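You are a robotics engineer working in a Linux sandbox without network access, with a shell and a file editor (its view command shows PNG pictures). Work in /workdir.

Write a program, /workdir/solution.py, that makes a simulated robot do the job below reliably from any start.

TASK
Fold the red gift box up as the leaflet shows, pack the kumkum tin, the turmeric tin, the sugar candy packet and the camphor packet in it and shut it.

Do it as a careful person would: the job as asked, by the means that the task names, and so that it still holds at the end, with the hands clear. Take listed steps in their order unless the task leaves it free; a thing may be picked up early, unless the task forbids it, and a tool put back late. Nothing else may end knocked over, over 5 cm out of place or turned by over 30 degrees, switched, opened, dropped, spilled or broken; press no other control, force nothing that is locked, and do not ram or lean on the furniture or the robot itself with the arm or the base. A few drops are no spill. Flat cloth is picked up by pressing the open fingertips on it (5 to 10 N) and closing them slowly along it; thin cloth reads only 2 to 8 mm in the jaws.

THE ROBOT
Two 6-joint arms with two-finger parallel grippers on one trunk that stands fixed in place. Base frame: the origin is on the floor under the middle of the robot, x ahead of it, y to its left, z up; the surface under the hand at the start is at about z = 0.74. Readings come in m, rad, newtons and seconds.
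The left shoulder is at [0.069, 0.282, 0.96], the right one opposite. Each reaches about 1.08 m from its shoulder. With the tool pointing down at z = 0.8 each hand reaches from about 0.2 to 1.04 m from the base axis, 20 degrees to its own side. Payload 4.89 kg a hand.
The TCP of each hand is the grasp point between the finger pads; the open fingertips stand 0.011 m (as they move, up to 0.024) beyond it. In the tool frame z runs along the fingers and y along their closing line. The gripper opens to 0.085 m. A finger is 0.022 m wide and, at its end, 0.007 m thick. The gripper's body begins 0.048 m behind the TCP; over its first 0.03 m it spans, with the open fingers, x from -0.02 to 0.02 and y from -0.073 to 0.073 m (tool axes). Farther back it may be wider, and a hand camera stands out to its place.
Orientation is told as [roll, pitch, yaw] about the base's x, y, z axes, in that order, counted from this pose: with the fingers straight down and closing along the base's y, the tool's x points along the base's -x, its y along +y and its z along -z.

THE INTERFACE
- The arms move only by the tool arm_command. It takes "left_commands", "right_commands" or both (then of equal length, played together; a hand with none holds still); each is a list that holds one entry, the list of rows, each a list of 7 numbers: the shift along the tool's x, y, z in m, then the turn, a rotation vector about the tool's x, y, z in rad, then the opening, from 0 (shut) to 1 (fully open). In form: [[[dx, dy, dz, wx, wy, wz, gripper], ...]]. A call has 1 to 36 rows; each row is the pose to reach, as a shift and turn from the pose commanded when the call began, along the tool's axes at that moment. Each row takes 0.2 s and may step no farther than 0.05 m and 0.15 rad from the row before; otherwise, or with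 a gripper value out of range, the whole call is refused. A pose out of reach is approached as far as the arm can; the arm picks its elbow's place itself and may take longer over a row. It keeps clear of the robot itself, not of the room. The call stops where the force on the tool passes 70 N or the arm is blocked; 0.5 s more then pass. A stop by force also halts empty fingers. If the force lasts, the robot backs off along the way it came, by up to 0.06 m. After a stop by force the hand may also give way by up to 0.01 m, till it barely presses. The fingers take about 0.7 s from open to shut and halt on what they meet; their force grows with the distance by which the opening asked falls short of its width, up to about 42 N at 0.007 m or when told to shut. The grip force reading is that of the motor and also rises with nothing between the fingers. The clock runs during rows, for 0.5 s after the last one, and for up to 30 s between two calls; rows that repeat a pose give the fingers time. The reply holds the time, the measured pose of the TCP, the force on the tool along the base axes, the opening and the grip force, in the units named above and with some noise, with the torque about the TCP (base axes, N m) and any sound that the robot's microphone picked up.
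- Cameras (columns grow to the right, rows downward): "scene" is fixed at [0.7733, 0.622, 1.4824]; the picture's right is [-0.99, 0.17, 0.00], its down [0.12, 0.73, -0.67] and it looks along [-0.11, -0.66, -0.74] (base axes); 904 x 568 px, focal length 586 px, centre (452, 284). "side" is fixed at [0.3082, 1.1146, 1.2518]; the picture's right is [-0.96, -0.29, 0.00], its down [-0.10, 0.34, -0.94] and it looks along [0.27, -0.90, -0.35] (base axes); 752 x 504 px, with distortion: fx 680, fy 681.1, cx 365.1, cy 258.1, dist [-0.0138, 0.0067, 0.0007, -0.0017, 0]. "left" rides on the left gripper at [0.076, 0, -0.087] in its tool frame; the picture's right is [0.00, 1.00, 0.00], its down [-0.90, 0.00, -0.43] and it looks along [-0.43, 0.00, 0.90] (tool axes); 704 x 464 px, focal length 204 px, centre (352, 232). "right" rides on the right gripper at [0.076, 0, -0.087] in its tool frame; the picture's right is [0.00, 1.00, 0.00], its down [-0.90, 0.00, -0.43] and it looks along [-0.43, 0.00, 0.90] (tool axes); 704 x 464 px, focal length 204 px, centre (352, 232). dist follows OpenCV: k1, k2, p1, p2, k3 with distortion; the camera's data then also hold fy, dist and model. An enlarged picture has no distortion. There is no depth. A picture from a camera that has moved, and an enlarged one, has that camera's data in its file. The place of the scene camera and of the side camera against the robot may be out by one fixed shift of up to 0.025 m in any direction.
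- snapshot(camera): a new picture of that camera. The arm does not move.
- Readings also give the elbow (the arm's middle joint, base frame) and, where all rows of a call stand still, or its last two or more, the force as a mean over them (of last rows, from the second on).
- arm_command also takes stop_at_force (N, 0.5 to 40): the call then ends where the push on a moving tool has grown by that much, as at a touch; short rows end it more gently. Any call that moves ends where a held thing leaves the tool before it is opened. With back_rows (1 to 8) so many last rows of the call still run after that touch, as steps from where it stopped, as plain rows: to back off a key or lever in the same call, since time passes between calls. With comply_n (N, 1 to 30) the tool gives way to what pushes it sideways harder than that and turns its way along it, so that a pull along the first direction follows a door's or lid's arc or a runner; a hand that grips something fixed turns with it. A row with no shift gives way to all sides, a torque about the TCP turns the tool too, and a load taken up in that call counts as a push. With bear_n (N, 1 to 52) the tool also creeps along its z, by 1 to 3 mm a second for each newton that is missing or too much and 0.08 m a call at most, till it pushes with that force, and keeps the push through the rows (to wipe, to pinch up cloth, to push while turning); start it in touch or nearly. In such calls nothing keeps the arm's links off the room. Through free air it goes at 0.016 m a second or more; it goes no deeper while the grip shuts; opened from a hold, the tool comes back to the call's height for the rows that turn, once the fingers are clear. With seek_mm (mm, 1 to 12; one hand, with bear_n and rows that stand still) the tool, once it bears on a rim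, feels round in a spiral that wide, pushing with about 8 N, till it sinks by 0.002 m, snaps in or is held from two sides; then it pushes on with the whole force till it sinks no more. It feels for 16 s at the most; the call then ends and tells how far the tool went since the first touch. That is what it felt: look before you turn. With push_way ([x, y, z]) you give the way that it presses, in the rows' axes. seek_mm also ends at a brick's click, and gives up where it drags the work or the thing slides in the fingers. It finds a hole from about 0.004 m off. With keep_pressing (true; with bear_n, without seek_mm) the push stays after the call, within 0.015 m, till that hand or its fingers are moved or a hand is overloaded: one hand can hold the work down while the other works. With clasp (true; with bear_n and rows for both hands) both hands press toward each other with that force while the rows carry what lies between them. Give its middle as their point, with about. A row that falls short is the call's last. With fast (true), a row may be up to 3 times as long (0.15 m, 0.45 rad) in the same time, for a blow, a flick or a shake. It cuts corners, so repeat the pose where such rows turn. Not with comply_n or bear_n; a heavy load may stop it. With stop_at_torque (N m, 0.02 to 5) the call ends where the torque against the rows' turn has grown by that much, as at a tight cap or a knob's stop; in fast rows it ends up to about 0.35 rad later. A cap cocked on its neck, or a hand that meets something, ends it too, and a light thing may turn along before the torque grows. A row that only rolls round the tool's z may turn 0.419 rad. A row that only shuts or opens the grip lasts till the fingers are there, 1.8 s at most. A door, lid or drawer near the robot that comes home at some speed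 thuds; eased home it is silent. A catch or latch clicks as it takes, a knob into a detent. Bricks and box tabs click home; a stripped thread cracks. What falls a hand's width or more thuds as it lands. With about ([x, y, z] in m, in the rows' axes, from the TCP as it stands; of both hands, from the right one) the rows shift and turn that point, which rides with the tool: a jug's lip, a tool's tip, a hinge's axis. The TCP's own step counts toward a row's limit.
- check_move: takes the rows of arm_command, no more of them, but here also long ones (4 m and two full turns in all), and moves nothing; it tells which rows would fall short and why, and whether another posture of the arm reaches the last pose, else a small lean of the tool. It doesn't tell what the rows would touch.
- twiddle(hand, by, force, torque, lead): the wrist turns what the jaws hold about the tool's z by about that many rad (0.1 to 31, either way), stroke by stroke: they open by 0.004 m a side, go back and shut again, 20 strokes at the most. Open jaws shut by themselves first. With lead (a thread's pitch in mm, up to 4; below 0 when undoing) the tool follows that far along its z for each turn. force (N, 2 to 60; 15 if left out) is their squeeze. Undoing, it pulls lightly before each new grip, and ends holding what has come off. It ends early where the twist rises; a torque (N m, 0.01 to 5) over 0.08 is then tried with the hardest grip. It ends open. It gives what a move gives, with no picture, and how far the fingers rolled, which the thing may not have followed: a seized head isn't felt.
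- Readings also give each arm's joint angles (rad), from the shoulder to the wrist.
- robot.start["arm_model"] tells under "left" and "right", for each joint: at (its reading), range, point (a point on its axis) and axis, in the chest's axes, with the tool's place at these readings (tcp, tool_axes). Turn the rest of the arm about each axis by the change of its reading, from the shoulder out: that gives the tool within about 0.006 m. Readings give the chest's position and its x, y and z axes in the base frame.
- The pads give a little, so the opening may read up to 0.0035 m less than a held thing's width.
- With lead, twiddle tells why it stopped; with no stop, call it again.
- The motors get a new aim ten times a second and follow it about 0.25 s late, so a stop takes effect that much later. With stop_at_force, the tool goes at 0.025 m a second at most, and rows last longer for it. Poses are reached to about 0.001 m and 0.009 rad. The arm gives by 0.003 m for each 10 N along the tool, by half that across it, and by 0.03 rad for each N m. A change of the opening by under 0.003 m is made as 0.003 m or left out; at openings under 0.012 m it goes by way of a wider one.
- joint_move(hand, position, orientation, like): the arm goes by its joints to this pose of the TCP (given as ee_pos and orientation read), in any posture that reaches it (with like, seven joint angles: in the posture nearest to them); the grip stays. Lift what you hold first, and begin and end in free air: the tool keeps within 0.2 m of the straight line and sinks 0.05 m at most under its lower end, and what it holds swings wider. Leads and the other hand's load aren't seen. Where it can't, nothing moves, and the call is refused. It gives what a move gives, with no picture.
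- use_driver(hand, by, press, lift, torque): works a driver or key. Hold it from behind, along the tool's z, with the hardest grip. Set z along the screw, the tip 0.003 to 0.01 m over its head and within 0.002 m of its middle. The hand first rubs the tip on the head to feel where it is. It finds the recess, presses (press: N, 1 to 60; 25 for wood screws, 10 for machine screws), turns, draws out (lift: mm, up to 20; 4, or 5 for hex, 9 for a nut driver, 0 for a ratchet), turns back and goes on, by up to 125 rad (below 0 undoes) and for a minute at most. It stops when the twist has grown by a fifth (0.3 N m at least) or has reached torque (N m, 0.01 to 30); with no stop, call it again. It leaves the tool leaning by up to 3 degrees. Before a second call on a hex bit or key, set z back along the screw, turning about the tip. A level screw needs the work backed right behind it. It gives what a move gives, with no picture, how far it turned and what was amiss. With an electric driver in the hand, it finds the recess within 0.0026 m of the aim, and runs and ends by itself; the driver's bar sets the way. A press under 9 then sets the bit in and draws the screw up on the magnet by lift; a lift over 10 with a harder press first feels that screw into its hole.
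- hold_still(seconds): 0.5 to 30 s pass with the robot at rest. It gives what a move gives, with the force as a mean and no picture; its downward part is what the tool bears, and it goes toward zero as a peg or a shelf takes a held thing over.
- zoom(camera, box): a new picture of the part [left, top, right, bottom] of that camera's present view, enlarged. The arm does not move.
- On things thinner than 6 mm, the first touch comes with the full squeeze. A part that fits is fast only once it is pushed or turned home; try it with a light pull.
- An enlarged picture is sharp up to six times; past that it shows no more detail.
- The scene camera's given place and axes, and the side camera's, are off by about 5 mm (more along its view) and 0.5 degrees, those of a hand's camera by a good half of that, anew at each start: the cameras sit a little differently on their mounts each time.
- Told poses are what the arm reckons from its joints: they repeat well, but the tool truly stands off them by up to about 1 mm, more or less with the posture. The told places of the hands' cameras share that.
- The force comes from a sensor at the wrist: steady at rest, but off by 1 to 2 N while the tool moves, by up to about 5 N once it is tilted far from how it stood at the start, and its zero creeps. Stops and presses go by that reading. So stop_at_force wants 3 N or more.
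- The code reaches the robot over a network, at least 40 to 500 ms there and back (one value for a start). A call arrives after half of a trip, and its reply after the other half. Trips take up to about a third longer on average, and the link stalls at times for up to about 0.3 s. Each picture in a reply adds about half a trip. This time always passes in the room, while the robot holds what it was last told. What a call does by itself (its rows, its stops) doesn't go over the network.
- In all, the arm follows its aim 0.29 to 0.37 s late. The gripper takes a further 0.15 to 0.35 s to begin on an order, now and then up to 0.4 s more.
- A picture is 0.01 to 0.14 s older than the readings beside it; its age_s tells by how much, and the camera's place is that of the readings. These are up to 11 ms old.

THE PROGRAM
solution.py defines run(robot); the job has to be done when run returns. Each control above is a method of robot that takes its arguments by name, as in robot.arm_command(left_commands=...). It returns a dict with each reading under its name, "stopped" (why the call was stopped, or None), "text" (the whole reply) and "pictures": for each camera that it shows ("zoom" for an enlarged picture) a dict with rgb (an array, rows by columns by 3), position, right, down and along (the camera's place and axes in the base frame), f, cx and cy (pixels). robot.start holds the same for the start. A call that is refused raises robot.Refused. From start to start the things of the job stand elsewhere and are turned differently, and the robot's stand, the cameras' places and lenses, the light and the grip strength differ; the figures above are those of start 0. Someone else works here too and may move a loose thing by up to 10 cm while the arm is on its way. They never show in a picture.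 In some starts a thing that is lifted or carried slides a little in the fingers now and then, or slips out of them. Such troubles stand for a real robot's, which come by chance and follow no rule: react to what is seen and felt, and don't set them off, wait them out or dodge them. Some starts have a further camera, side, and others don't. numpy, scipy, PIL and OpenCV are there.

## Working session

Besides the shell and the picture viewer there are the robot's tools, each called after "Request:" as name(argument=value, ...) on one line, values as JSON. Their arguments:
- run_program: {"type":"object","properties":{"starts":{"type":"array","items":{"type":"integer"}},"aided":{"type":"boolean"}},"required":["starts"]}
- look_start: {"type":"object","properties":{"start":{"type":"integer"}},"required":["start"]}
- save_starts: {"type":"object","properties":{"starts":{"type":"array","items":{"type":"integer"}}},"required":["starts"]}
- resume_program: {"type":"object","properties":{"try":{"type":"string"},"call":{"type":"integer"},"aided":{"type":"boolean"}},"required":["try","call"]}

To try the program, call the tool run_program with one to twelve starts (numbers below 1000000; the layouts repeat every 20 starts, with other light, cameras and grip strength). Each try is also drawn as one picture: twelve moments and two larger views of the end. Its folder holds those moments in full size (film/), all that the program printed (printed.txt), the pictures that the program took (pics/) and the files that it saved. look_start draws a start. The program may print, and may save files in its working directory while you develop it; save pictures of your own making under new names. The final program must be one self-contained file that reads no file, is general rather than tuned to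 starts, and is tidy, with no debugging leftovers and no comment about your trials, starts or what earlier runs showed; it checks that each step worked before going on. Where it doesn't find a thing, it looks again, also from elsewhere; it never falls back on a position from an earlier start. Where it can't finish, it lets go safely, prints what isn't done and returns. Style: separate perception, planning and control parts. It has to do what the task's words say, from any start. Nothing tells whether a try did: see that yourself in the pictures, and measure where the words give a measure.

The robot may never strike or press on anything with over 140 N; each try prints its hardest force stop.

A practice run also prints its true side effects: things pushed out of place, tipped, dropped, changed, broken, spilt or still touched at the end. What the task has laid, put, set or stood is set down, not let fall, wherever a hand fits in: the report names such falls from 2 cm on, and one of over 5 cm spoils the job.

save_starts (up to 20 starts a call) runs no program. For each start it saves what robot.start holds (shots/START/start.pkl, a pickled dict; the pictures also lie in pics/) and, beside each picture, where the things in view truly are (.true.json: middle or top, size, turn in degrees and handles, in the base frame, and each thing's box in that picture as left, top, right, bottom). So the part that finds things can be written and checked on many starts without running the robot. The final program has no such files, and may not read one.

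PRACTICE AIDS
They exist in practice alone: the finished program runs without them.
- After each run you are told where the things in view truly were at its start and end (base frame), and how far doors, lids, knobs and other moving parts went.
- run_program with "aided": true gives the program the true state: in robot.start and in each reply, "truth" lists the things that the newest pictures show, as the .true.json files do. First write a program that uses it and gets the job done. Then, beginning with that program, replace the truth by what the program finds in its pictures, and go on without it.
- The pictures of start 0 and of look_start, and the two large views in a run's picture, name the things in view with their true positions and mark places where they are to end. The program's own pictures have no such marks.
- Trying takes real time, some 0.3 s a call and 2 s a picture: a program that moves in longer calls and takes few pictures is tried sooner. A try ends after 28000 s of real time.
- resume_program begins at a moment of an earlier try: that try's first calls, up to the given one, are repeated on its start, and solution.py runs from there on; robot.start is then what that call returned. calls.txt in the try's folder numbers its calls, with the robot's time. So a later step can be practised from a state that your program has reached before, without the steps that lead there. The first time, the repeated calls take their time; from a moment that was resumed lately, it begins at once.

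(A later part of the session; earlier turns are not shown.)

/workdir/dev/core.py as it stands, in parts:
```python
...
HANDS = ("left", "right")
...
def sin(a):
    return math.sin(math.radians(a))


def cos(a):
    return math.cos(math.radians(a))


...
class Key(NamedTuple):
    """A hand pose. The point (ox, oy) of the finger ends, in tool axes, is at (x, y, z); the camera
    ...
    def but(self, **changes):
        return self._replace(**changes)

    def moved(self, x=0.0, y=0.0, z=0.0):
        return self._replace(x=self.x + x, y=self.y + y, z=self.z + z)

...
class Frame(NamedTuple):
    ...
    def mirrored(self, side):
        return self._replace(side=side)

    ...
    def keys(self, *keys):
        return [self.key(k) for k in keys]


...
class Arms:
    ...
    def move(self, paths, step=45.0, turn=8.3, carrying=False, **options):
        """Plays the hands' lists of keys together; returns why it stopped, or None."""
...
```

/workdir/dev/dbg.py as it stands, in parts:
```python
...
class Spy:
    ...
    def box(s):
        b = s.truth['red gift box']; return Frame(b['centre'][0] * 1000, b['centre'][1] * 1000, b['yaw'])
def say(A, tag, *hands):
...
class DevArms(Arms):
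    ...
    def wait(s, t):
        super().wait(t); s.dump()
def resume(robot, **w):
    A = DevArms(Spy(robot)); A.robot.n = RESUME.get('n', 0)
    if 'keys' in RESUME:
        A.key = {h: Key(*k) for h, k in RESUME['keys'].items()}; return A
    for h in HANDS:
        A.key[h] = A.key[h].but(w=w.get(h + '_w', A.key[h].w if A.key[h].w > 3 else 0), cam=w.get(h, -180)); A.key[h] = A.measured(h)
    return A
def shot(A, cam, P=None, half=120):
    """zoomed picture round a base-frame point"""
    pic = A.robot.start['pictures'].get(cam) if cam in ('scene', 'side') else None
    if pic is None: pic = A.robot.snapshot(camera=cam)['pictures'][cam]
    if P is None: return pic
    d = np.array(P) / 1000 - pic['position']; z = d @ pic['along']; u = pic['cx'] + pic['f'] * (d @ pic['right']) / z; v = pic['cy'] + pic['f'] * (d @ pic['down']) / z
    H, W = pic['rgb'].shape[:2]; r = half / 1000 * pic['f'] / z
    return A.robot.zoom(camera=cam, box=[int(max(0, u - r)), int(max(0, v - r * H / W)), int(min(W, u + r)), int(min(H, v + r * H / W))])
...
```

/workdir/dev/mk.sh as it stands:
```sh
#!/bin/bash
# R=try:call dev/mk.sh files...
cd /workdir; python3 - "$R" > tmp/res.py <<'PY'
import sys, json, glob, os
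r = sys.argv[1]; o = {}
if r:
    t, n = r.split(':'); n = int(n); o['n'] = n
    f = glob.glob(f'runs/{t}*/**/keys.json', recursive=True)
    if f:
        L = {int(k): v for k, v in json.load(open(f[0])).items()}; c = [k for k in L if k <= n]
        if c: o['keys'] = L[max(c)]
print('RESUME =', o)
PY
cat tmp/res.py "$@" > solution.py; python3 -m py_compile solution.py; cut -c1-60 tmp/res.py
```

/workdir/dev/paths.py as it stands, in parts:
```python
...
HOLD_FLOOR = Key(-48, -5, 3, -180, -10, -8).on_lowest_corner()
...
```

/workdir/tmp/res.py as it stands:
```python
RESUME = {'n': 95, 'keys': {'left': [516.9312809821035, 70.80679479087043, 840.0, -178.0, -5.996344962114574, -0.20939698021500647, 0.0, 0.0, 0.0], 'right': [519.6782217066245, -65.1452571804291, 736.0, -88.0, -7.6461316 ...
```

```bash
cd /workdir; for f in dev/f1.py dev/f6.py dev/f7.py dev/f8.py dev/geo.py tmp/s1.py dev/lib.py; do echo "=== $f"; cat $f; done
```

```text
=== dev/f1.py
def cage(A, box, goal):
    by = wrap(goal.yaw - box.yaw); d = 1 if by > 0 else -1
    S = {'left': -1, 'right': 1}; dz = {h: 0 for h in S}
    def at(f, h, z, off=0):
        s = S[h]
        return f.key(Key(s * (138 + 1.5 + 11 + off), -s * d * (57 + 1.5 + 6 + off), z + dz[h], -90, w=0)).but(cam=f.yaw - 90)
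    def at(f, h, z, off=0):
        s = S[h]
        return f.key(Key(s * (138 + 1.5 + 6 + off), -s * d * (57 + 1.5 + 11 + off), z + dz[h], -90))
    A.move({h: [at(box, h, 60, 10), at(box, h, 10, 10)] for h in S})
    A.move({h: [at(box, h, -3, 10)] * 2 for h in S}, step=5); say(A, 'touch', *HANDS)
    for h in S: dz[h] = A.measured(h).z - TABLE + .3
    fr = [Frame(*(np.array(box[:3]) + t * np.array([goal.x - box.x, goal.y - box.y, by]))) for t in np.linspace(0, 1, 7)]
    A.move({h: [at(box, h, 1, 10)] + [at(f, h, 1) for f in fr] for h in S}, step=15); say(A, 'dragged', *HANDS)
    A.move({h: [at(goal, h, 2, 8), at(goal, h, 60, 8)] for h in S}); say(A, 'up')
def front(a, phi=24):
    if a < 66: 
        d, o = 15, 2
        y = -56.3 - 55 * cos(a) - 1.5 * sin(a) + d * sin(phi) + o * cos(phi); z = 1.5 + 55 * sin(a) - 1.5 * cos(a) - d * cos(phi) + o * sin(phi)
    else: y, z = -56.3 - 42 * cos(a) - 1.5 * sin(a), 1.5 + 42 * sin(a) - 1.5 * cos(a)
    return Key(24, y, z, -90, 10, -phi, 0, -11, -4)
def run(robot):
    A = resume(robot); spy = A.robot
    cage(A, spy.box(), Frame(425 + 76, 0, -90)); b = spy.box()
    hold = Key(-10, 15, 3, -90, -32, 12).on_lowest_corner()
    A.move({'left': b.keys(hold.moved(z=50), hold.moved(z=8)), 'right': b.keys(front(0).moved(y=-30, z=75), front(0).moved(y=-20, z=-5))})
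    A.move({'left': b.keys(hold.moved(z=-10), hold.moved(z=-10)), 'right': b.keys(front(0).moved(y=-4, z=-5))}, step=8); say(A, 'hold', *HANDS)
    for lo, hi in ((0, 20), (30, 90), (100, 130), (138, 138)):
        A.move({'right': b.keys(*[front(a) for a in range(lo, hi + 1, 10)])}, step=10); say(A, f'a{hi}', *HANDS)
    A.wait(3); say(A, 'held', 'right')
    A.move({'right': b.keys(*[front(a) for a in range(130, 69, -15)], front(70).moved(y=-25), front(70).moved(y=-30, z=60))}); say(A, 'off', *HANDS)
    A.move({'left': b.keys(hold.moved(z=8), hold.moved(z=90))}); say(A, 'free')
=== dev/f6.py
def front(a, phi=24, r=45):
    y, z = -56.3 - r * cos(a) - 1.5 * sin(a), 1.5 + r * sin(a) - 1.5 * cos(a)
    return Key(24, y, z, -90, 10, -phi, 0, -11, -4)
def run(robot):
    A = resume(robot); spy = A.robot; b = spy.box()
    A.key = {'left': b.key(Key(-10, 15, 3, -90, -32, 12).on_lowest_corner().moved(z=-10)), 'right': b.key(front(138, r=42))}
    for a in (144, 150, 156, 162, 168):
        A.move({'right': b.keys(front(a), front(a))}, step=10); say(A, f'a{a}', *HANDS)
    A.wait(3); say(A, 'held', 'right')
    A.move({'right': b.keys(*[front(a) for a in range(140, 69, -15)], front(70).moved(y=-25), front(70).moved(y=-30, z=60))}); say(A, 'off', *HANDS)
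=== dev/f7.py
def back(a, r=45): return Key(0, 56.3 + r * cos(a) + 1.5 * sin(a), 1.5 + r * sin(a) - 1.5 * cos(a), -90, 0, 12, 60, 11, 0)
def ears(A, b, h, top=160):
    for f in (1, -1):
        k0 = ear(f, 0, W=88).but(x=120, y=f * 108)
        A.move({h: b.keys(k0.but(x=180, z=45), k0, *[ear(f, be, W=88) for be in range(10, top + 1, 15)])}, step=25); say(A, f'e{f}', h)
        A.wait(1)
        A.move({h: b.keys(*[ear(f, be, W=88) for be in range(top - 25, 79, -25)], ear(f, 80).but(x=175, z=40))}); say(A, 'off', h)
def run(robot):
    A = resume(robot); spy = A.robot; b = spy.box()
    A.move({'left': [A.key['left'].moved(z=18), A.key['left'].moved(z=100)]})
    hold = Key(0, -20, 3, -90, -25, -12).on_lowest_corner()
    L = 213.7; dz = 0
    def edge(a, o, cam=-84, lx=0): return Key(-25, 56.3 + (L - o) * cos(a) + 1.5 * sin(a), dz + (L - o) * sin(a), cam, lx, 0, 60, 11, 35)
    def deep(a, x=38):
        d = np.interp(a, [14, 30, 70, 90], [27, 24, 16, 14])
        if a <= 90: return Key(x, 56.3 + (L - 1) * cos(a) + 1.5 * sin(a) + 2.5, dz + (L - 1) * sin(a) - d, -93, 23, 0, 60, 11, -35)
        return Key(x, 56.3 + (L - 20) * cos(a) + 2.5 * sin(a), 1.5 + (L - 20) * sin(a) - 1.5 * cos(a), -93, 23, 0, 60, 11, -35)
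    A.move({'left': b.keys(hold.moved(z=80), hold.moved(z=8)), 'right': b.keys(edge(0, -8).but(y=-50, x=120, z=120), edge(0, -8).moved(z=120), edge(0, -8).moved(z=10))})
    A.move({'left': b.keys(*[hold.moved(z=-10)] * 2), 'right': b.keys(*[edge(0, -8).moved(z=-2)] * 2)}, step=6); say(A, 'hold', *HANDS)
    dz = A.measured('right').z - TABLE - .5
    A.move({'right': b.keys(*[edge(0, 2.5)] * 2)}, step=4); say(A, 'in', 'right')
    L = b.local(A.measured('right')[:2])[1] - 56.3
    A.move({'right': b.keys(edge(0, 1.7), edge(2, 1.8), edge(7, 2.0, lx=11), edge(13, 2.2, lx=23))}, step=10); say(A, 'A', 'right')
    A.move({'right': b.keys(edge(13, 2.2, -88, 23), deep(13.5))}, turn=3); say(A, 'swap', 'right')
    A.move({'right': b.keys(*[deep(a) for a in (16, 19, 22, 26, 30, 35, 40, 46, 52, 58, 64, 70)])}, step=25); say(A, 'a70', 'right')
    A.move({'right': b.keys(*[deep(a, 30) for a in range(60, 29, -10)])}); say(A, 'back', 'right')
    hold2 = HOLD_SIDE
    A.move({'left': b.keys(hold.moved(z=10), hold.moved(z=75), hold2.moved(z=75), hold2.moved(z=8))})
    A.move({'left': b.keys(*[hold2.moved(z=-8)] * 2)}, step=6); say(A, 'hold2', 'left')
    A.move({'right': b.keys(*[deep(a, 30) for a in range(40, 131, 10)])}); say(A, 'a130', 'right')
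    A.move({'right': b.keys(back(130, 120), back(130))}, step=25); say(A, 'slid', 'right')
    for a in (145, 160, 169):
        A.move({'right': b.keys(back(a), back(a))}, step=6); say(A, f'a{a}', 'right')
    A.wait(3); say(A, 'held', 'right')
    k = back(100, 50).but(ly=25)
    A.move({'right': b.keys(back(135), k, k.moved(y=50, z=10), k.moved(y=70, x=200, z=40).but(w=0, ly=0, cam=-140))}); say(A, 'off', *HANDS)
    A.move({'right': b.keys(ear(1, 0).but(x=200, y=108, z=70))})
    ears(A, b, 'right')
=== dev/f8.py
def run(robot):
    A = resume(robot); spy = A.robot; b = spy.box(); m = b.mirrored(-1)
    A.move({'right': b.keys(ear(1, 0).but(x=200, y=60, z=70))})
    ears(A, b, 'right')
    A.move({'right': b.keys(ear(1, 80).but(x=200, z=100), Key(150, -40, 130, -90, 20, -10)) + m.keys(HOLD_FLOOR.moved(z=110), HOLD_FLOOR.moved(z=8))})
    A.move({'right': m.keys(*[HOLD_FLOOR.moved(z=-7)] * 2)}, step=6); say(A, 'hold', 'right')
    A.move({'left': b.keys(HOLD_SIDE.moved(z=10), HOLD_SIDE.moved(x=-50, z=70)) + m.keys(ear(-1, 0).but(x=200, y=-80, z=70))})
    ears(A, m, 'left')
    square(A, m, 'left')
=== dev/geo.py
"""offline geometry: gripper point cloud, blank panels, distances, drawing (box frame, mm)"""
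import sys; sys.path.insert(0,'/workdir/dev')
from lib import *
from scipy.spatial import cKDTree, ConvexHull
from functools import lru_cache
def prism(poly, hw, d):
    """poly in (y,s) ; extruded +-hw along x"""
    P=np.array(poly,float); pts=[]
    for a,b in zip(P,np.roll(P,-1,0)):
        n=max(1,int(np.ceil(np.linalg.norm(b-a)/d))); pts+=[a+(b-a)*i/n for i in range(n)]
    pts=np.array(pts); xs=np.linspace(-hw,hw,int(2*hw/d)+2)
    out=[np.c_[np.full(len(pts),x),pts] for x in xs]
    lo,hi=P.min(0),P.max(0); G=np.array([(a,b) for a in np.arange(lo[0],hi[0],d) for b in np.arange(lo[1],hi[1],d)])
    G=G[[cv2.pointPolygonTest(P.astype(np.float32),tuple(map(float,g)),False)>0 for g in G]]
    if len(G): out+=[np.c_[np.full(len(G),x),G] for x in (-hw,hw)]
    return np.vstack(out)
def cyl(r,s0,s1,d):
    o=[(r*np.cos(a),r*np.sin(a),s) for a in np.arange(0,6.28,d/r) for s in np.arange(s0,s1+1,d)]
    o+=[(q*np.cos(a),q*np.sin(a),s0) for q in np.arange(d,r,d) for a in np.arange(0,6.28,d/q)]
    return np.array(o)
@lru_cache(None)
def parts(w):
    """list of point sets in tool axes, origin between the finger ends"""
    h=w/2; e=h-5.7; rise=math.sqrt(57.5**2-e*e); base=44.5+rise   # s of the spring link pivot
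    py=13.2+e; th=math.atan2(44,37); dth=math.atan2(rise,e)-th
    dv=(30.6+31.5*math.cos(dth)+4.1*math.sin(dth), base+6-(31.5*math.sin(dth)-4.1*math.cos(dth)))
    L=[]
    for sg in (1,-1):
        m=np.array([1,sg,1])
        L.append(prism([(h,0),(h+7,0),(h+7,37.5),(h,37.5)],11,2)*m)
        L.append(prism([(h+3,7),(h+8,7),(h+30,48),(h+30,55),(h+22,57),(h+2,48)],13.5,3)*m)
        L.append(prism([(h+30,48),(dv[0]+7,dv[1]-3),(dv[0]+5,dv[1]+7),(30,base+13),(8,base),(h+2,44)],19.5,5)*m)
    L.append(prism([(-20,base-13),(20,base-13),(37,base),(37,base+20),(-37,base+20),(-37,base)],30,6))
    L.append(cyl(38,base,base+110,8)); L.append(cyl(58,base+115,base+220,12))
    tl=tiplen(w/85.4)*1000
    c=prism([(-16,tl+72),(16,tl+72),(16,tl+106),(-16,tl+106)],17,6)+[84,0,0]; L.append(c)
    L.append(prism([(-6,tl+92),(6,tl+92),(6,tl+118),(-6,tl+118)],18,6)+[52,0,0])
    L.append(prism([(-16,base),(16,base),(16,base+36),(-16,base+36)],12,6)+[-48,0,0])
    return [p*[1,1,-1] for p in L]
def hand(P,R,w=0): return np.vstack(parts(round(w)))@R.T+P
def mirror(poly): return [(-x,y) for x,y in poly][::-1]
EAR=[(90,2.5),(138,2.5),(138,38),(117,51.5),(90,53.5)]
WING=[(82,114),(92,117),(102,124),(115,140),(128,162),(128,198),(82,214)]
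def panels(**a):
    """a: angles in degrees: f b lid tuck, and l/r + fe be o t i w.  gives name -> (poly, R, t)"""
    g=lambda k:D(a.get(k,0)); out={}
    def child(par,piv,ax,ang):
        R,t=par; Q=rot(ax,ang); piv=np.array(piv,float); return R@Q, R@(piv-Q@piv)+t
    F=(np.eye(3),np.array([0,0,1.5])); rect=lambda x0,x1,y0,y1:[(x0,y0),(x1,y0),(x1,y1),(x0,y1)]
    out['floor']=(rect(-93,93,-56.3,56.3),*F)
    f=child(F,(0,-56.3,0),(-1,0,0),g('f')); out['f']=(rect(-90,90,-111.3,-56.3),*f)
    b=child(F,(0,56.3,0),(1,0,0),g('b')); out['b']=(rect(-90,90,56.3,111.6),*b)
    l=child(b,(0,111.6,0),(1,0,0),g('lid')); out['lid']=(rect(-82,82,111.6,221),*l)
    out['tuck']=([(-77.5,221),(77.5,221),(77.5,250),(72,264),(57,270),(-57,270),(-72,264),(-77.5,250)],*child(l,(0,221,0),(1,0,0),g('tuck')))
    for s,n in ((1,'r'),(-1,'l')):
        M=(lambda p:p) if s>0 else mirror; ax=(0,-s,0)
        out[n+'fe']=(M([(x,-56.3-y) for x,y in EAR]),*child(f,(90*s,0,0),ax,g(n+'fe')))
        out[n+'be']=(M([(x,56.3+y) for x,y in EAR]),*child(b,(90*s,0,0),ax,g(n+'be')))
        out[n+'w']=(M(WING),*child(l,(82*s,0,0),ax,g(n+'w')))
        o=child(F,(93.3*s,0,0),ax,g(n+'o')); out[n+'o']=(M(rect(93.3,148.3,-57,57)),*o)
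        t=child(o,(148.3*s,0,0),ax,g(n+'t')); out[n+'t']=(M(rect(148.3,155.2,-53.5,53.5)),*t)
        out[n+'i']=(M([(155.2,-53.5),(208.5,-51),(208.5,51),(155.2,53.5)]),*child(t,(155.2*s,0,0),ax,g(n+'i')))
    return out
def pdist(pts,panel):
    poly,R,t=panel; q=(pts-t)@R; P=np.array(poly,float)
    near=np.abs(q[:,2])<60
    if not near.any(): return 60.
    q=q[near]; d=np.full(len(q),1e9); inside=np.zeros(len(q),bool)
    for a,b in zip(P,np.roll(P,-1,0)):
        u=np.clip((q[:,:2]-a)@(b-a)/((b-a)@(b-a)),0,1); d=np.minimum(d,np.linalg.norm(q[:,:2]-a-u[:,None]*(b-a),axis=1))
        if a[1]!=b[1]: inside^=((a[1]>q[:,1])!=(b[1]>q[:,1]))&(q[:,0]<a[0]+(q[:,1]-a[1])*(b[0]-a[0])/(b[1]-a[1]))
    d[inside]=0; z=np.abs(q[:,2])-1.5
    return float(np.where(inside,z,np.hypot(d,np.maximum(z,0))).min())
def clear(pts,PN,below=15,skip=()):
    o={k:round(pdist(pts,p),1) for k,p in PN.items() if k not in skip}; o['table']=round(float(pts[:,2].min()),1)
    return {k:v for k,v in o.items() if v<below}
def gap(a,b): return round(float(cKDTree(a).query(b)[0].min()),1)
def draw(scenes,path,views=((0,0),(90,0),(0,90)),sc=1.0,size=(520,360)):
    rows=[]
    for PN,hands,label in scenes:
        ims=[]
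        for az,el in views:
            V=Rx(D(el-90))@Rz(D(-az)); im=np.full((size[1],size[0],3),255,np.uint8); it=[]
            pr=lambda p:np.c_[size[0]/2+sc*(p@V.T)[:,0],size[1]*(.5+.4*math.cos(D(el)))-sc*(p@V.T)[:,1]].astype(np.int32)
            for k,(poly,R,t) in PN.items():
                p=np.c_[poly,np.zeros(len(poly))]@R.T+t; it.append(((p@V.T)[:,2].mean(),pr(p),(90,90,230)))
            for j,(P,R,w) in enumerate(hands):
                for q in parts(round(w)):
                    p=q@R.T+P; it.append(((p@V.T)[:,2].mean(),cv2.convexHull(pr(p)),((170,170,170),(230,190,150))[j%2]))
            for _,p,c in sorted(it,key=lambda e:e[0]):
                ov=im.copy(); cv2.fillPoly(ov,[p],c); im=cv2.addWeighted(ov,.6,im,.4,0); cv2.polylines(im,[p],True,(0,0,150) if c[2]==230 else (60,60,60),1,cv2.LINE_AA)
            cv2.putText(im,label,(4,14),0,.45,(0,0,0)); ims.append(im)
        rows.append(np.hstack(ims))
    cv2.imwrite(path,np.vstack(rows))
def tool(cam,lx=0,ly=0):
    """box-frame tool axes: camera toward azimuth cam (deg, 0=+x), body leaning by lx toward +x and ly toward +y"""
    R=Rz(D(cam)+np.pi)@R0; a=math.hypot(lx,ly)
    return lean([lx,ly,0],D(a))@R if a else R
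if __name__=='__main__':
    PN=panels(f=85,b=85,rfe=90,rbe=90,lfe=80,lbe=80,ro=90,rt=80,ri=30)
    draw([(PN,[(np.array([-30,-10,3]),tool(-90,-15,-10),0),(np.array([80,-10,35]),tool(-90,25,-8),50)],'t')],'/workdir/tmp/g.png')
=== tmp/s1.py
import sys; sys.path.insert(0,'/workdir/dev')
from geo import *
from core import Key,sin,cos
def HK(k): return hand(k.tcp()+k.axes()@[0,0,tiplen(k.w/85.4)*1000],k.axes(),k.w)
if __name__=='__main__':
  for k in (Key(-5,-15,3,-90,-25,-8),Key(-5,-20,3,-90,-25,-12),Key(-5,-20,3,-100,-22,-12)):
    for b,l in((90,8),(100,8)): print(k[:6],b,clear(HK(k.on_lowest_corner()),panels(f=78,b=b,lid=l),skip=('floor',)))
  for k in (Key(-135,-20,3,-90,-40,-10),Key(-140,-20,3,-90,-45,-10),Key(-140,-10,3,-120,-40,0),Key(-140,-10,3,-180+360,-40,0),Key(-142,-10,3,-90,-35,-20)):
    print(k[:6],[clear(HK(k.on_lowest_corner()),panels(f=78,b=b,lid=8),skip=('floor','lo','lt','li'),below=20) for b in (110,125,138)])
=== dev/lib.py
import json, math, pickle
import numpy as np, cv2
from scipy.spatial.transform import Rotation as Rot
from PIL import Image
np.set_printoptions(precision=4, suppress=True, linewidth=160)
R0 = np.diag([-1.0, 1.0, -1.0])
TABLE = 0.74
def rot(axis, a):
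    axis = np.asarray(axis, float)
    return Rot.from_rotvec(axis / np.linalg.norm(axis) * a).as_matrix()
def Rz(a): return rot([0, 0, 1], a)
def Ry(a): return rot([0, 1, 0], a)
def Rx(a): return rot([1, 0, 0], a)
def rpy(o): return Rot.from_euler('xyz', o).as_matrix() @ R0
def to_rpy(R): return Rot.from_matrix(R @ R0.T).as_euler('xyz')
D = math.radians
class Rig:
    def __init__(s, robot):
        s.robot = robot; s.last = robot.start; s.n = 0
        s.cmd = {}; s.grip = {}
        for h in ('left', 'right'):
            s.sync(h); s.grip[h] = min(1.0, max(0.0, s.last[h + '_grip_width'] / 0.085))
            if s.grip[h] > .97: s.grip[h] = 1.0
        s.truth = {}; s.note(robot.start)
    def note(s, r):
        for t in r.get('truth') or []: s.truth[t['name'].replace('red gift box ', '')] = t
    def pose(s, h): return np.array(s.last[h + '_ee_pos']), rpy(s.last[h + '_orientation'])
    def force(s, h): return np.array(s.last.get(h + '_mean force', s.last[h + '_force']))
    def sync(s, h): s.cmd[h] = s.pose(h)
    def dense(s, h, way, step, turn):
        out = []; p, R = s.cmd[h]; g = s.grip[h]
        for w in way:
            q, Q = np.array(w[0], float), w[1]; g2 = w[2] if len(w) > 2 else g
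            rv = Rot.from_matrix(R.T @ Q).as_rotvec()
            n = max(1, int(math.ceil(max(np.linalg.norm(q - p) / step, np.linalg.norm(rv) / turn) - 1e-6)))
            for i in range(1, n + 1):
                out.append((p + (q - p) * i / n, R @ Rot.from_rotvec(rv * i / n).as_matrix(), g2))
            p, R, g = q, Q, g2
        return out
    def go(s, step=0.04, turn=0.14, opts=None, **ways):
        paths = {h: s.dense(h, w, step, turn) for h, w in ways.items()}
        n = max(len(p) for p in paths.values())
        for h in paths: paths[h] += [paths[h][-1]] * (n - len(paths[h]))
        for i in range(0, n, 36):
            kw = dict(opts or {})
            for h, P in paths.items():
                p, R = s.cmd[h]
                kw[h + '_commands'] = [[[*map(float, R.T @ (q - p)), *map(float, Rot.from_matrix(R.T @ Q).as_rotvec()), float(g)] for q, Q, g in P[i:i + 36]]]
            s.last = s.robot.arm_command(**kw); s.note(s.last); s.n += 1
            for h, P in paths.items():
                e = P[i:i + 36][-1]; s.cmd[h] = e[:2]; s.grip[h] = e[2]
            if s.last['stopped']:
                'as much as was asked' in s.last['stopped'] or print('STOP', s.n, s.last['stopped'])
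                for h in paths: s.sync(h)
                return s.last['stopped']
    def rel(s, h, d, **k):
        p, R = s.cmd[h]; return s.go(**{h: [(p + np.array(d), R)]}, **k)
    def setgrip(s, **g): s.go(**{h: [(*s.cmd[h], v)] for h, v in g.items()})
    def still(s, t=0.5):
        s.last = s.robot.hold_still(seconds=t); s.note(s.last); s.n += 1
    def snap(s, cam):
        r = s.robot.snapshot(camera=cam); s.note(r); s.n += 1
        return r['pictures'][cam]
    def zoom(s, cam, box):
        r = s.robot.zoom(camera=cam, box=[int(b) for b in box]); s.note(r); s.n += 1
        return r['pictures']['zoom']
    def zoom_at(s, cam, pic, P, half):
        u, v = project(pic, P); z = (np.array(P) - pic['position']) @ pic['along']; w = half * pic['f'] / z
        H, W = pic['rgb'].shape[:2]; hh = w * H / W
        return s.zoom(cam, [max(0, u - w), max(0, v - hh), min(W, u + w), min(H, v + hh)])
    def show(s, tag, *hs):
        for h in hs or ('left', 'right'):
            p, R = s.pose(h)
            print(f'[{s.n}] {tag} t={s.last["time_s"]} {h} p={p} err={(p - s.cmd[h][0]) * 1000} F={s.force(h)} w={s.last[h + "_grip_width"]}')
    def angles(s, tag=''):
        print(f'[{s.n}] {tag}', {k.replace('left ', 'L ').replace('right ', 'R '): t['now'] for k, t in s.truth.items() if 'now' in t and abs(t['now']) > 0.5}, s.truth['red gift box']['centre'], s.truth['red gift box']['yaw'], s.truth['red gift box']['tilt'])
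def project(pic, P):
    d = np.asarray(P, float) - pic['position']; z = d @ pic['along']
    return np.stack([pic['cx'] + pic['f'] * (d @ pic['right']) / z, pic['cy'] + pic['f'] * (d @ pic['down']) / z], -1)
def backproject(pic, uv, z):
    uv = np.asarray(uv, float)
    d = pic['along'] + (uv[..., :1] - pic['cx']) / pic['f'] * pic['right'] + (uv[..., 1:] - pic['cy']) / pic['f'] * pic['down']
    return pic['position'] + d * (z - pic['position'][2]) / d[..., 2:]
def loadpic(path):
    j = json.load(open(path + '.json')); j = {k: np.array(v) if isinstance(v, list) else v for k, v in j.items()}
    j['rgb'] = np.asarray(Image.open(path + '.png').convert('RGB')); return j
def tiplen(g):
    w = 0.0854 * g
    return 0.0097 + math.sqrt(0.0575 ** 2 - (0.037 - (0.0854 - w) / 2) ** 2) - 0.044
def T(P, R, g, off=(0, 0, 0)):
    """waypoint that puts the finger-end point (off from the middle of the tips) at P"""
    return (np.array(P, float) - R @ (np.array([0, 0, tiplen(g)]) + off), R, g)
def lean(toward, a):
    """rotation that leans the tool's body toward the given level direction"""
    return rot(np.cross([0, 0, 1], toward), a)
class Box:
    def __init__(s, c, yaw): s.c = np.array([c[0], c[1], TABLE]); s.yaw = yaw; s.B = Rz(yaw)
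    def P(s, x, y, z): return s.c + s.B @ np.array([x, y, z]) / 1000
    def V(s, x, y, z=0): return s.B @ np.array([x, y, z], float)
    def loc(s, P): return s.B.T @ (P - s.c) * 1000
def truebox(g):
    b = g.truth['red gift box']; return Box(b['centre'], D(b['yaw']))
def brief(g, b, tag, h, *names):
    p, R = g.pose(h); tip = b.loc(p + R @ [0, 0, tiplen(g.grip[h])])
    print(f'[{g.n}] {tag} tip={np.round(tip, 1)} F={np.round(b.B.T @ g.force(h), 1)}', *[g.truth[n]['now'] if n in g.truth else None for n in names])
```

View /workdir/runs/037_start19/film.png

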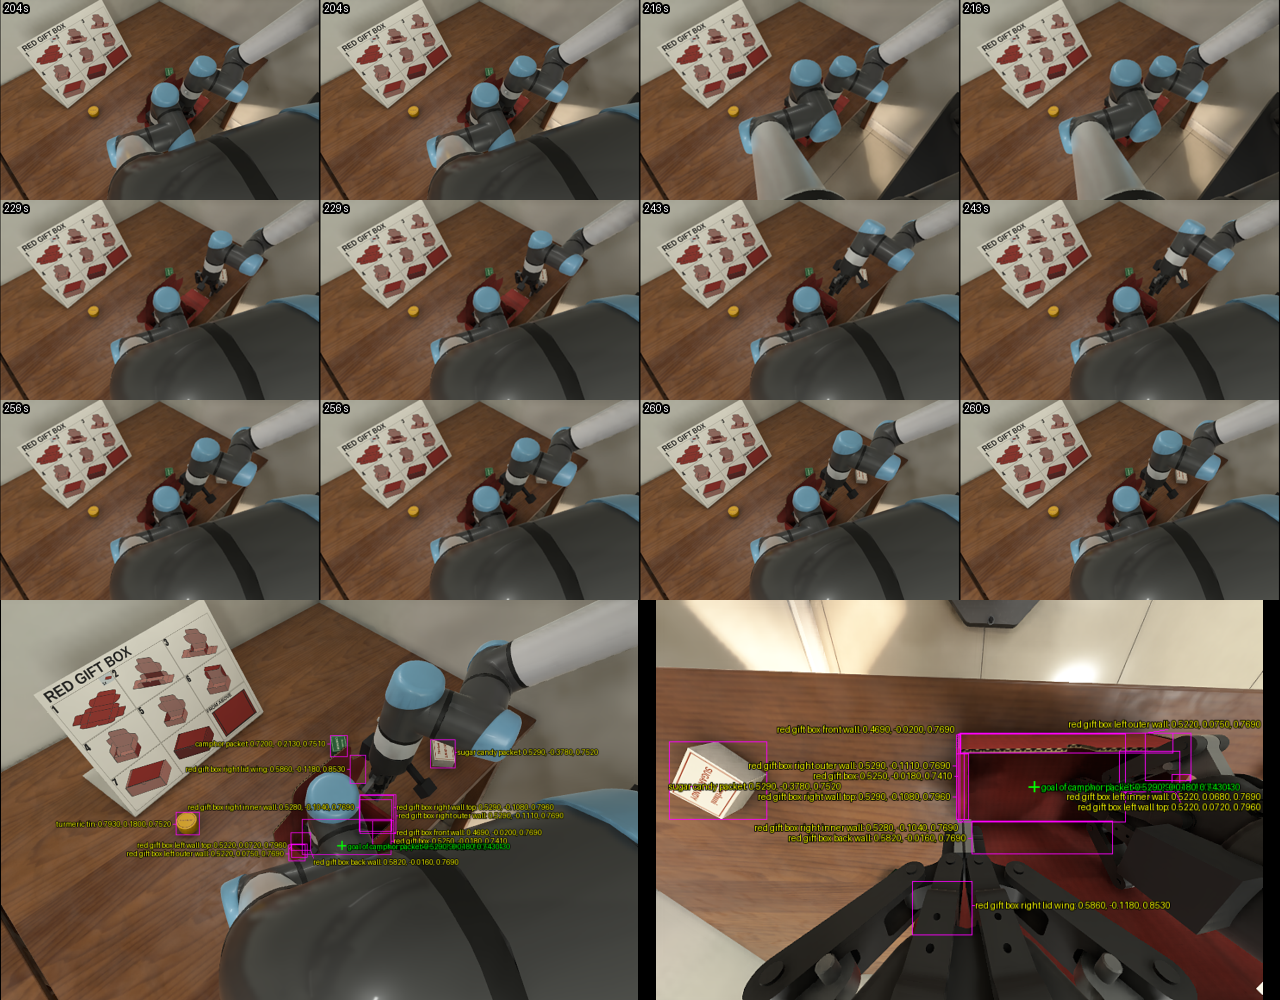

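```bash
cd /workdir; cat > dev/f12.py <<'EOF'
HOLD_TOP = Key(-87, -18, 61, -180, -22, 0, 50, -11)
def wing(be, y0=56.3, z=102):
    psi = np.interp(be, [50, 140], [0, 20]); r = np.interp(be, [0, 80, 120], [30, 30, 35])
    m = 1.5 + 11 * abs(cos(be - psi)) + 4 * abs(sin(be - psi)) + np.interp(be, [0, 20], [2.5, 0])
    return Key(82 + r * cos(be) + m * sin(be), y0 - r * sin(be) + m * cos(be), z, -90 - psi, 55 * cos(psi), -55 * sin(psi))
def do_wing(A, b, h, top=165):
    A.move({h: b.keys(wing(0).moved(y=12))})
    for lo, hi in ((0, 20), (35, 65), (80, 110), (125, 140), (155, 155), (top, top)):
        A.move({h: b.keys(*[wing(be) for be in range(lo, hi + 1, 15 if lo else 10)], wing(hi))}, step=15); say(A, f'w{hi}', *HANDS)
    A.wait(2); say(A, 'held', h)
    A.move({h: b.keys(*[wing(be) for be in (140, 115, 90)], wing(90).but(x=150))}); say(A, 'off', h)
def run(robot):
    A = resume(robot); spy = A.robot; b = spy.box(); m = b.mirrored(-1)
    A.robot.snapshot(camera='right'); say(A, 'start')
    A.move({'left': b.keys(HOLD_FLOOR.moved(z=10), HOLD_FLOOR.moved(z=90)) + m.keys(wing(0).but(x=170, y=0), wing(0).but(x=170, y=85)),
            'right': m.keys(HOLD_TOP.moved(z=30), HOLD_TOP.moved(z=6))})
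    A.move({'right': m.keys(*[HOLD_TOP.moved(z=-8)] * 2)}, step=6); say(A, 'hold', 'right')
    do_wing(A, m, 'left')
    print(spy.ang)
EOF
R=037:109 dev/mk.sh dev/core.py dev/dbg.py dev/paths.py dev/f12.py; tail -3 runs/037_start19/calls.txt
```

```text
RESUME = {'n': 109, 'keys': {'left': [517.3278700231845, 30.
107 256.1 s arm_command
108 258.2 s arm_command
109 259.5 s arm_command
```

Request:
resume_program(try="037_start19", call=109, aided=true)

```text
start 19: the program ran to its end; ended at 284 s after 12 calls; force stops 0; side effects: gift box right side is still touched; gift box right roll is still touched; picture: runs/038_start19/film.png
truly, at the start (base frame, m): red gift box middle [0.545, -0.045, 0.741], turned -82.0 degrees; kumkum tin middle [0.494, 0.258, 0.752], turned -173.0 degrees; red gift box inside top [0.549, -0.044, 0.743], turned -82.0 degrees; turmeric tin middle [0.793, 0.18, 0.752], turned -133.0 degrees; sugar candy packet middle [0.529, -0.378, 0.752], turned -49.0 degrees; camphor packet middle [0.72, -0.213, 0.751], turned 140.0 degrees; red gift box right inner wall middle [0.571, -0.225, 0.741], turned to 0.0 degrees (shut 90.0, open 0.0); red gift box right wall top middle [0.567, -0.195, 0.741], turned to 0.0 degrees (shut 90.0, open 0.0); red gift box right outer wall middle [0.562, -0.165, 0.741], turned to -0.0 degrees (shut 90.0, open 0.0); red gift box right front ear middle [0.48, -0.17, 0.741], turned to -0.0 degrees (shut 90.0, open 0.0); red gift box right back ear middle [0.643, -0.147, 0.741], turned to 0.0 degrees (shut 90.0, open 0.0); red gift box left inner wall middle [0.52, 0.135, 0.741], turned to 0.0 degrees (shut 90.0, open 0.0); red gift box front wall middle [0.462, -0.057, 0.741],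 turned to 0.0 degrees (shut 90.0, open 0.0); red gift box left back ear middle [0.611, 0.08, 0.741], turned to 0.0 degrees (shut 90.0, open 0.0); red gift box left lid wing middle [0.697, 0.08, 0.741], turned to 0.0 degrees (shut 90.0, open 0.0); red gift box left wall top middle [0.524, 0.105, 0.741], turned to 0.0 degrees (shut 90.0, open 0.0)
truly, at the end (base frame, m): red gift box middle [0.524, -0.017, 0.742], turned -87.0 degrees; kumkum tin middle [0.494, 0.263, 0.752], turned -173.0 degrees; red gift box inside top [0.528, -0.017, 0.743], turned -87.0 degrees; turmeric tin middle [0.793, 0.18, 0.752], turned -133.0 degrees; sugar candy packet middle [0.529, -0.378, 0.752], turned -49.0 degrees; camphor packet middle [0.72, -0.213, 0.751], turned 140.0 degrees; red gift box right wall top middle [0.53, -0.107, 0.796], turned to 92.9 degrees (shut 90.0, open 0.0); red gift box right outer wall middle [0.53, -0.11, 0.769], turned to 89.5 degrees (shut 90.0, open 0.0); red gift box right front ear middle [0.498, -0.109, 0.768], turned to 89.5 degrees (shut 90.0, open 0.0); red gift box right inner wall middle [0.529, -0.103, 0.769], turned to 86.4 degrees (shut 90.0, open 0.0); red gift box right back ear middle [0.562, -0.105, 0.768], turned to 89.5 degrees (shut 90.0, open 0.0); red gift box left lid wing middle [0.559, 0.066, 0.854], turned to 91.7 degrees (shut 90.0, open 0.0); red gift box right lid wing middle [0.59, -0.116, 0.853], turned to -1.4 degrees (shut 90.0, open 0.0); red gift box left wall top middle [0.519, 0.073, 0.797], turned to 93.6 degrees (shut 90.0, open 0.0); red gift box left outer wall middle [0.519, 0.076, 0.77], turned to 89.5 degrees (shut 90.0, open 0.0); red gift box left inner wall middle [0.519, 0.069, 0.77], turned to 85.7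 degrees (shut 90.0, open 0.0)
truly, parts that move: red gift box right inner wall turns from 90 (shut) to 0 (open) degrees: 0 at the start, 0 to 109 on the way, 86.4 at the end; red gift box right wall top turns from 90 (shut) to 0 (open) degrees: 0 at the start, 0 to 99 on the way, 92.9 at the end; red gift box right outer wall turns from 90 (shut) to 0 (open) degrees: -0 at the start, -0 to 90.4 on the way, 89.5 at the end; red gift box right front ear turns from 90 (shut) to 0 (open) degrees: -0 at the start, -0 to 90 on the way, 89.5 at the end; red gift box right back ear turns from 90 (shut) to 0 (open) degrees: 0 at the start, 0 to 90 on the way, 89.5 at the end; red gift box left inner wall turns from 90 (shut) to 0 (open) degrees: 0 at the start, 0 to 85.7 on the way, 85.7 at the end; red gift box front wall turns from 90 (shut) to 0 (open) degrees: 0 at the start, 0 to 90.1 on the way, 90.1 at the end; red gift box left back ear turns from 90 (shut) to 0 (open) degrees: 0 at the start, 0 to 89.5 on the way, 89.5 at the end
[110] 260s start box([0.525, -0.018, 0.741], -88.0, 0) li=86 lo=90 rt=93 lt=94 lbe=90 f=90 b=89 ro=90 ri=86 rfe=90
[112] 267s hold r:[ 87.3 -17.1  61.3] e8.3/0.6 F[-1.5 -3.6 23.8] w52 box([0.525, -0.018, 0.742], -88.0, 0) rbe=90
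[114] 270s w20 l:[-113.7   60.7  101.6] e0.5/0.2 F[-0.4  2.1  1.4] w0 r:[ 86.9 -18.6  61.3] e8.4/0.7 F[-1.6 -3.  23.4] w51 box([0.525, -0.018, 0.742], -87.0, 0) rw=-2 lw=9
[115] 272s w65 l:[-102.7   39.5  101.5] e1.3/0.2 F[-3.2  2.   1.9] w0 r:[ 88.2 -18.3  61. ] e8.1/0.5 F[ 0.3 -3.4 23.4] w51 box([0.523, -0.017, 0.743], -86.0, 1) rw=-5 lw=52
[116] 274s w110 l:[-76.6  27.3 102. ] e1.8/0.3 F[-6.   0.6  3. ] w0 r:[ 88.8 -18.7  61. ] e8.1/0.7 F[ 2.3 -3.2 22.5] w51 box([0.523, -0.017, 0.745], -86.0, 2) rw=-2 ro=90 lw=104
[117] 276s w140 l:[-60.6  29.5 101.6] e0.9/0.2 F[-3.1 -1.4  1.8] w0 r:[ 89.  -18.5  61. ] e8.2/0.6 F[ 3.  -2.4 22.1] w51 lw=138
[118] 277s w155 l:[-54.4  32.  101.6] e0.9/0.2 F[-3.  -1.7  1.2] w0 r:[ 89.  -17.8  61. ] e8.1/0.6 F[ 2.2 -2.  22.1] w51 box([0.524, -0.017, 0.745], -87.0, 2) lw=151 lid=-3
[119] 279s w165 l:[-50.1  36.7 101.2] e0.9/0.3 F[-1.8 -2.4  1.3] w0 r:[ 88.8 -17.8  61. ] e8.1/0.7 F[ 1.2 -1.7 22.3] w51 box([0.524, -0.017, 0.744], -87.0, 2) lw=159
[120] 282s held l:[-50.3  36.8 101.3] e0.9/0.3 F[-2.1 -1.9  1.2] w0 
[121] 284s off l:[-148.7   28.4  101.5] e0.6/0.2 F[-0.2 -0.6  1.6] w0 box([0.524, -0.017, 0.742], -87.0, 0) ro=90 lw=92
{'li': 85.7, 'lo': 89.5, 'rt': 92.9, 'lt': 93.6, 'lbe': 89.5, 'rw': -1.4, 'f': 90.1, 'b': 89.4, 'ro': 89.5, 'ri': 86.4, 'rfe': 89.5, 'rbe': 89.5, 'lw': 91.7, 'lid': -3.2}
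```

```bash
cd /workdir; sed -n '1,11p' dev/f12.py > dev/p2.py; cat > dev/f13.py <<'EOF'
def flap(phi, sig, r, ly, ox, x=-10):
    return Key(x, 56.3 - 109.4 * cos(phi) - r * cos(sig) - 1.5 * sin(sig), 56.8 + 109.4 * sin(phi) - r * sin(sig) + 1.5 * cos(sig), -90, 0, ly, 0, ox)
def lid(A, b, h):
    A.move({h: b.keys(flap(90, -90, 34, 22, 11).moved(y=25))}); say(A, 'behind', h)
    A.move({h: b.keys(*[flap(p, 4 - p, np.interp(p, [30, 90], [40, 34]), np.interp(p, [30, 90], [8, 22]), 11) for p in range(90, 29, -10)])}, step=30); say(A, 'A30', *HANDS)
    A.move({h: b.keys(flap(12, -8, 30, 6, -11), flap(2, 2, 33, 3, -11))}, step=15); say(A, 'A0', *HANDS)
    for ph, sg in ((1.5, 20), (3, 40), (5, 55), (10, 67), (16, 71), (22, 72), (27, 73), (31, 76), (26, 82), (21, 87), (18, 89)):
        A.move({h: b.keys(*[flap(ph, sg, 31, np.interp(sg, [0, 40, 85], [3, -8, -22]), -11)] * 2)}, step=10); say(A, f'p{ph} s{sg}', h)
    k = flap(18, 89, 31, -22, -11)
    A.move({h: b.keys(k.moved(y=-25, z=6), k.moved(y=-25, z=50))}, step=15); say(A, 'off', *HANDS)
def run(robot):
    A = resume(robot); spy = A.robot; b = spy.box(); m = b.mirrored(-1)
    H = HOLD_TOP.but(y=-8, w=70)
    A.move({'left': b.keys(H.moved(x=-40, z=40), H.moved(z=20), H.moved(z=6)), 'right': m.keys(HOLD_TOP.moved(z=10), HOLD_TOP.moved(z=40, x=-30)) + b.keys(wing(0).but(x=170, y=0))})
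    A.move({'left': b.keys(*[H.moved(z=-8)] * 2), 'right': b.keys(wing(0).but(x=170, y=85))}, step=25); say(A, 'hold', 'left')
    h = 'right'
    A.move({h: b.keys(wing(0).moved(y=12), *[wing(be) for be in range(0, 166, 15)])}, step=20); say(A, 'wing', *HANDS)
    A.wait(2)
    A.move({h: b.keys(*[wing(be) for be in (140, 115, 90)], wing(90).but(x=130), Key(130, 100, 190, -90, 20, 10))}); say(A, 'off', h)
    lid(A, b, h)
    shot(A, 'right')
    print(spy.ang)
EOF
R=038:121 dev/mk.sh dev/core.py dev/dbg.py dev/paths.py dev/p2.py dev/f13.py
```

```text
RESUME = {'n': 121, 'keys': {'left': [544.7998157114532, 132
```

Request:
resume_program(try="038_start19", call=121, aided=true)

```text
start 19: the program ran to its end; ended at 328 s after 22 calls; force stops 0; side effects: gift box flap is still touched; gift box left side is still touched; gift box left roll is still touched; picture: runs/039_start19/film.png
truly, at the start (base frame, m): red gift box middle [0.545, -0.045, 0.741], turned -82.0 degrees; kumkum tin middle [0.494, 0.258, 0.752], turned -173.0 degrees; red gift box inside top [0.549, -0.044, 0.743], turned -82.0 degrees; turmeric tin middle [0.793, 0.18, 0.752], turned -133.0 degrees; sugar candy packet middle [0.529, -0.378, 0.752], turned -49.0 degrees; camphor packet middle [0.72, -0.213, 0.751], turned 140.0 degrees; red gift box right inner wall middle [0.571, -0.225, 0.741], turned to 0.0 degrees (shut 90.0, open 0.0); red gift box right wall top middle [0.567, -0.195, 0.741], turned to 0.0 degrees (shut 90.0, open 0.0); red gift box right outer wall middle [0.562, -0.165, 0.741], turned to -0.0 degrees (shut 90.0, open 0.0); red gift box right front ear middle [0.48, -0.17, 0.741], turned to -0.0 degrees (shut 90.0, open 0.0);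 red gift box right back ear middle [0.643, -0.147, 0.741], turned to 0.0 degrees (shut 90.0, open 0.0); red gift box left inner wall middle [0.52, 0.135, 0.741], turned to 0.0 degrees (shut 90.0, open 0.0); red gift box front wall middle [0.462, -0.057, 0.741], turned to 0.0 degrees (shut 90.0, open 0.0); red gift box left back ear middle [0.611, 0.08, 0.741], turned to 0.0 degrees (shut 90.0, open 0.0); red gift box left lid wing middle [0.697, 0.08, 0.741], turned to 0.0 degrees (shut 90.0, open 0.0); red gift box left wall top middle [0.524, 0.105, 0.741], turned to 0.0 degrees (shut 90.0, open 0.0)
truly, at the end (base frame, m): red gift box middle [0.531, -0.017, 0.741], turned -85.0 degrees; kumkum tin middle [0.494, 0.263, 0.752], turned -173.0 degrees; red gift box inside top [0.535, -0.017, 0.743], turned -85.0 degrees; turmeric tin middle [0.793, 0.18, 0.752], turned -133.0 degrees; sugar candy packet middle [0.529, -0.378, 0.752], turned -49.0 degrees; camphor packet middle [0.72, -0.213, 0.751], turned 140.0 degrees; red gift box left wall top middle [0.523, 0.072, 0.796], turned to 93.6 degrees (shut 90.0, open 0.0); red gift box left lid wing middle [0.519, 0.063, 0.8], turned to 91.6 degrees (shut 90.0, open 0.0); red gift box tuck flap middle [0.462, -0.024, 0.84], turned to 21.5 degrees (shut 90.0, open 0.0); red gift box left outer wall middle [0.523, 0.076, 0.769], turned to 89.9 degrees (shut 90.0, open 0.0); red gift box left inner wall middle [0.523, 0.068, 0.769], turned to 85.7 degrees (shut 90.0, open 0.0); red gift box lid middle [0.536, -0.017, 0.818], turned to 65.6 degrees (shut 90.0, open 0.0); red gift box front wall middle [0.475, -0.023, 0.769], turned to 90.6 degrees (shut 90.0, open 0.0); red gift box back wall middle [0.587, -0.012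, 0.769], turned to 91.3 degrees (shut 90.0, open 0.0); red gift box right lid wing middle [0.534, -0.1, 0.8], turned to 88.5 degrees (shut 90.0, open 0.0); red gift box right wall top middle [0.539, -0.107, 0.796], turned to 92.4 degrees (shut 90.0, open 0.0)
truly, parts that move: red gift box right inner wall turns from 90 (shut) to 0 (open) degrees: 0 at the start, 0 to 86.6 on the way, 86.6 at the end; red gift box right wall top turns from 90 (shut) to 0 (open) degrees: 0 at the start, 0 to 92.9 on the way, 92.4 at the end; red gift box right outer wall turns from 90 (shut) to 0 (open) degrees: -0 at the start, -0 to 90.4 on the way, 89.5 at the end; red gift box right front ear turns from 90 (shut) to 0 (open) degrees: -0 at the start, -0 to -0 on the way, -0 at the end; red gift box right back ear turns from 90 (shut) to 0 (open) degrees: 0 at the start, 0 to 0 on the way, 0 at the end; red gift box left inner wall turns from 90 (shut) to 0 (open) degrees: 0 at the start, 0 to 85.7 on the way, 85.7 at the end; red gift box front wall turns from 90 (shut) to 0 (open) degrees: 0 at the start, 0 to 91.4 on the way, 90.6 at the end; red gift box left back ear turns from 90 (shut) to 0 (open) degrees: 0 at the start, 0 to 0 on the way, 0 at the end
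STOP 122 stopped in row 3 (right hand): the held thing left the tool; the commanded pose is now the measured one
[124] 291s hold l:[-86.7  -7.6  60.4] e7.4/0.6 F[-1.2 -2.1 18.2] w72 box([0.524, -0.017, 0.741], -87.0, 0) rt=93 ro=90 ri=86 lw=92 rw=-1 lt=94 lo=90 li=86 f=90 lid=-1 b=89
[125] 295s wing l:[-88.4  -6.2  59.8] e6.8/0.6 F[-3.2 -2.2 17.7] w72 r:[ 50.9  35.2 102.5] e0.9/0.2 F[-0.2 -3.1 -0.9] w0 box([0.523, -0.018, 0.744], -87.0, 2) rw=157 lid=-3
[127] 301s off r:[129.5  99.8 189.7] e0.6/0.2 F[-1.9  0.5  0.4] w0 box([0.524, -0.018, 0.742], -87.0, 0) rw=88 lid=-1
[128] 303s behind r:[-10.8  83.2 200.4] e0.4/0.3 F[-0.9  0.8  1.2] w0 
[129] 306s A30 l:[-87.6  -7.2  60.1] e7.2/0.6 F[-0.4 -1.4 17.8] w72 r:[-10.9 -73.7 130.9] e0.6/0.2 F[-0.8  1.6  2. ] w0 box([0.524, -0.018, 0.741], -87.0, 0) lid=59 b=91 tuck=3
[130] 308s A0 l:[-87.6  -7.2  60.1] e7.2/0.6 F[-0.7 -1.6 17.9] w72 r:[-11.  -86.1  61.4] e0.4/0.2 F[-0.7  1.2  2.1] w0 lid=87
[131] 310s p1.5 s20 r:[-11.  -83.9  53.5] e3.2/0.2 F[ 1.5 -3.3  8.1] w0 tuck=17
[132] 311s p3 s40 r:[-11.1 -80.9  46.4] e3.5/0.4 F[-0.2 -5.9  7.3] w0 box([0.525, -0.018, 0.741], -87.0, 0) f=91 tuck=34
[133] 313s p5 s55 r:[-11.2 -78.   44. ] e4.1/0.4 F[ 1.1 -8.1  6.1] w0 box([0.527, -0.017, 0.741], -86.0, 0) tuck=43
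[134] 314s p10 s67 r:[-13.  -74.2  48.5] e2.8/0.4 F[ 0.2 -7.2  2.6] w0 box([0.531, -0.017, 0.741], -85.0, 0) tuck=40
[135] 316s p16 s71 r:[-12.5 -67.1  58.2] e0.3/0.1 F[-0.5 -0.9 -0.1] w0 tuck=22
[136] 318s p22 s72 r:[-12.7 -62.8  68.7] e0.2/0.4 F[-0.2 -1.1 -0.3] w0 lid=84
[137] 319s p27 s73 r:[-12.7 -58.7  77.5] e0.6/0.1 F[-0.8 -0.8 -0.2] w0 lid=81
[138] 321s p31 s76 r:[-12.2 -53.4  83.4] e0.4/0.2 F[-0.5 -0.4 -0.2] w0 lid=79
[139] 322s p26 s82 r:[-12.8 -54.6  74.4] e0.6/0.3 F[ 0.5 -0.5  1. ] w0 lid=83
[140] 324s p21 s87 r:[-12.1 -55.9  65.6] e0.6/0.1 F[-0.3 -0.4  0.7] w0 lid=86
[141] 325s p18 s89 r:[-12.  -55.8  62.5] e3.0/0.3 F[ 0.9 -0.7  6.3] w0 tuck=23
[142] 327s off l:[-87.7  -9.5  59.8] e7.2/1.1 F[-1.2  1.6 15. ] w72 r:[-12.7 -81.7 109.9] e0.7/0.1 F[ 0.3 -0.3 -0.5] w0 lid=66 tuck=22
{'rt': 92.4, 'ro': 89.5, 'ri': 86.6, 'lw': 91.6, 'rw': 88.5, 'lt': 93.6, 'lo': 89.9, 'li': 85.7, 'f': 90.6, 'lid': 65.6, 'b': 91.3, 'tuck': 21.5}
```

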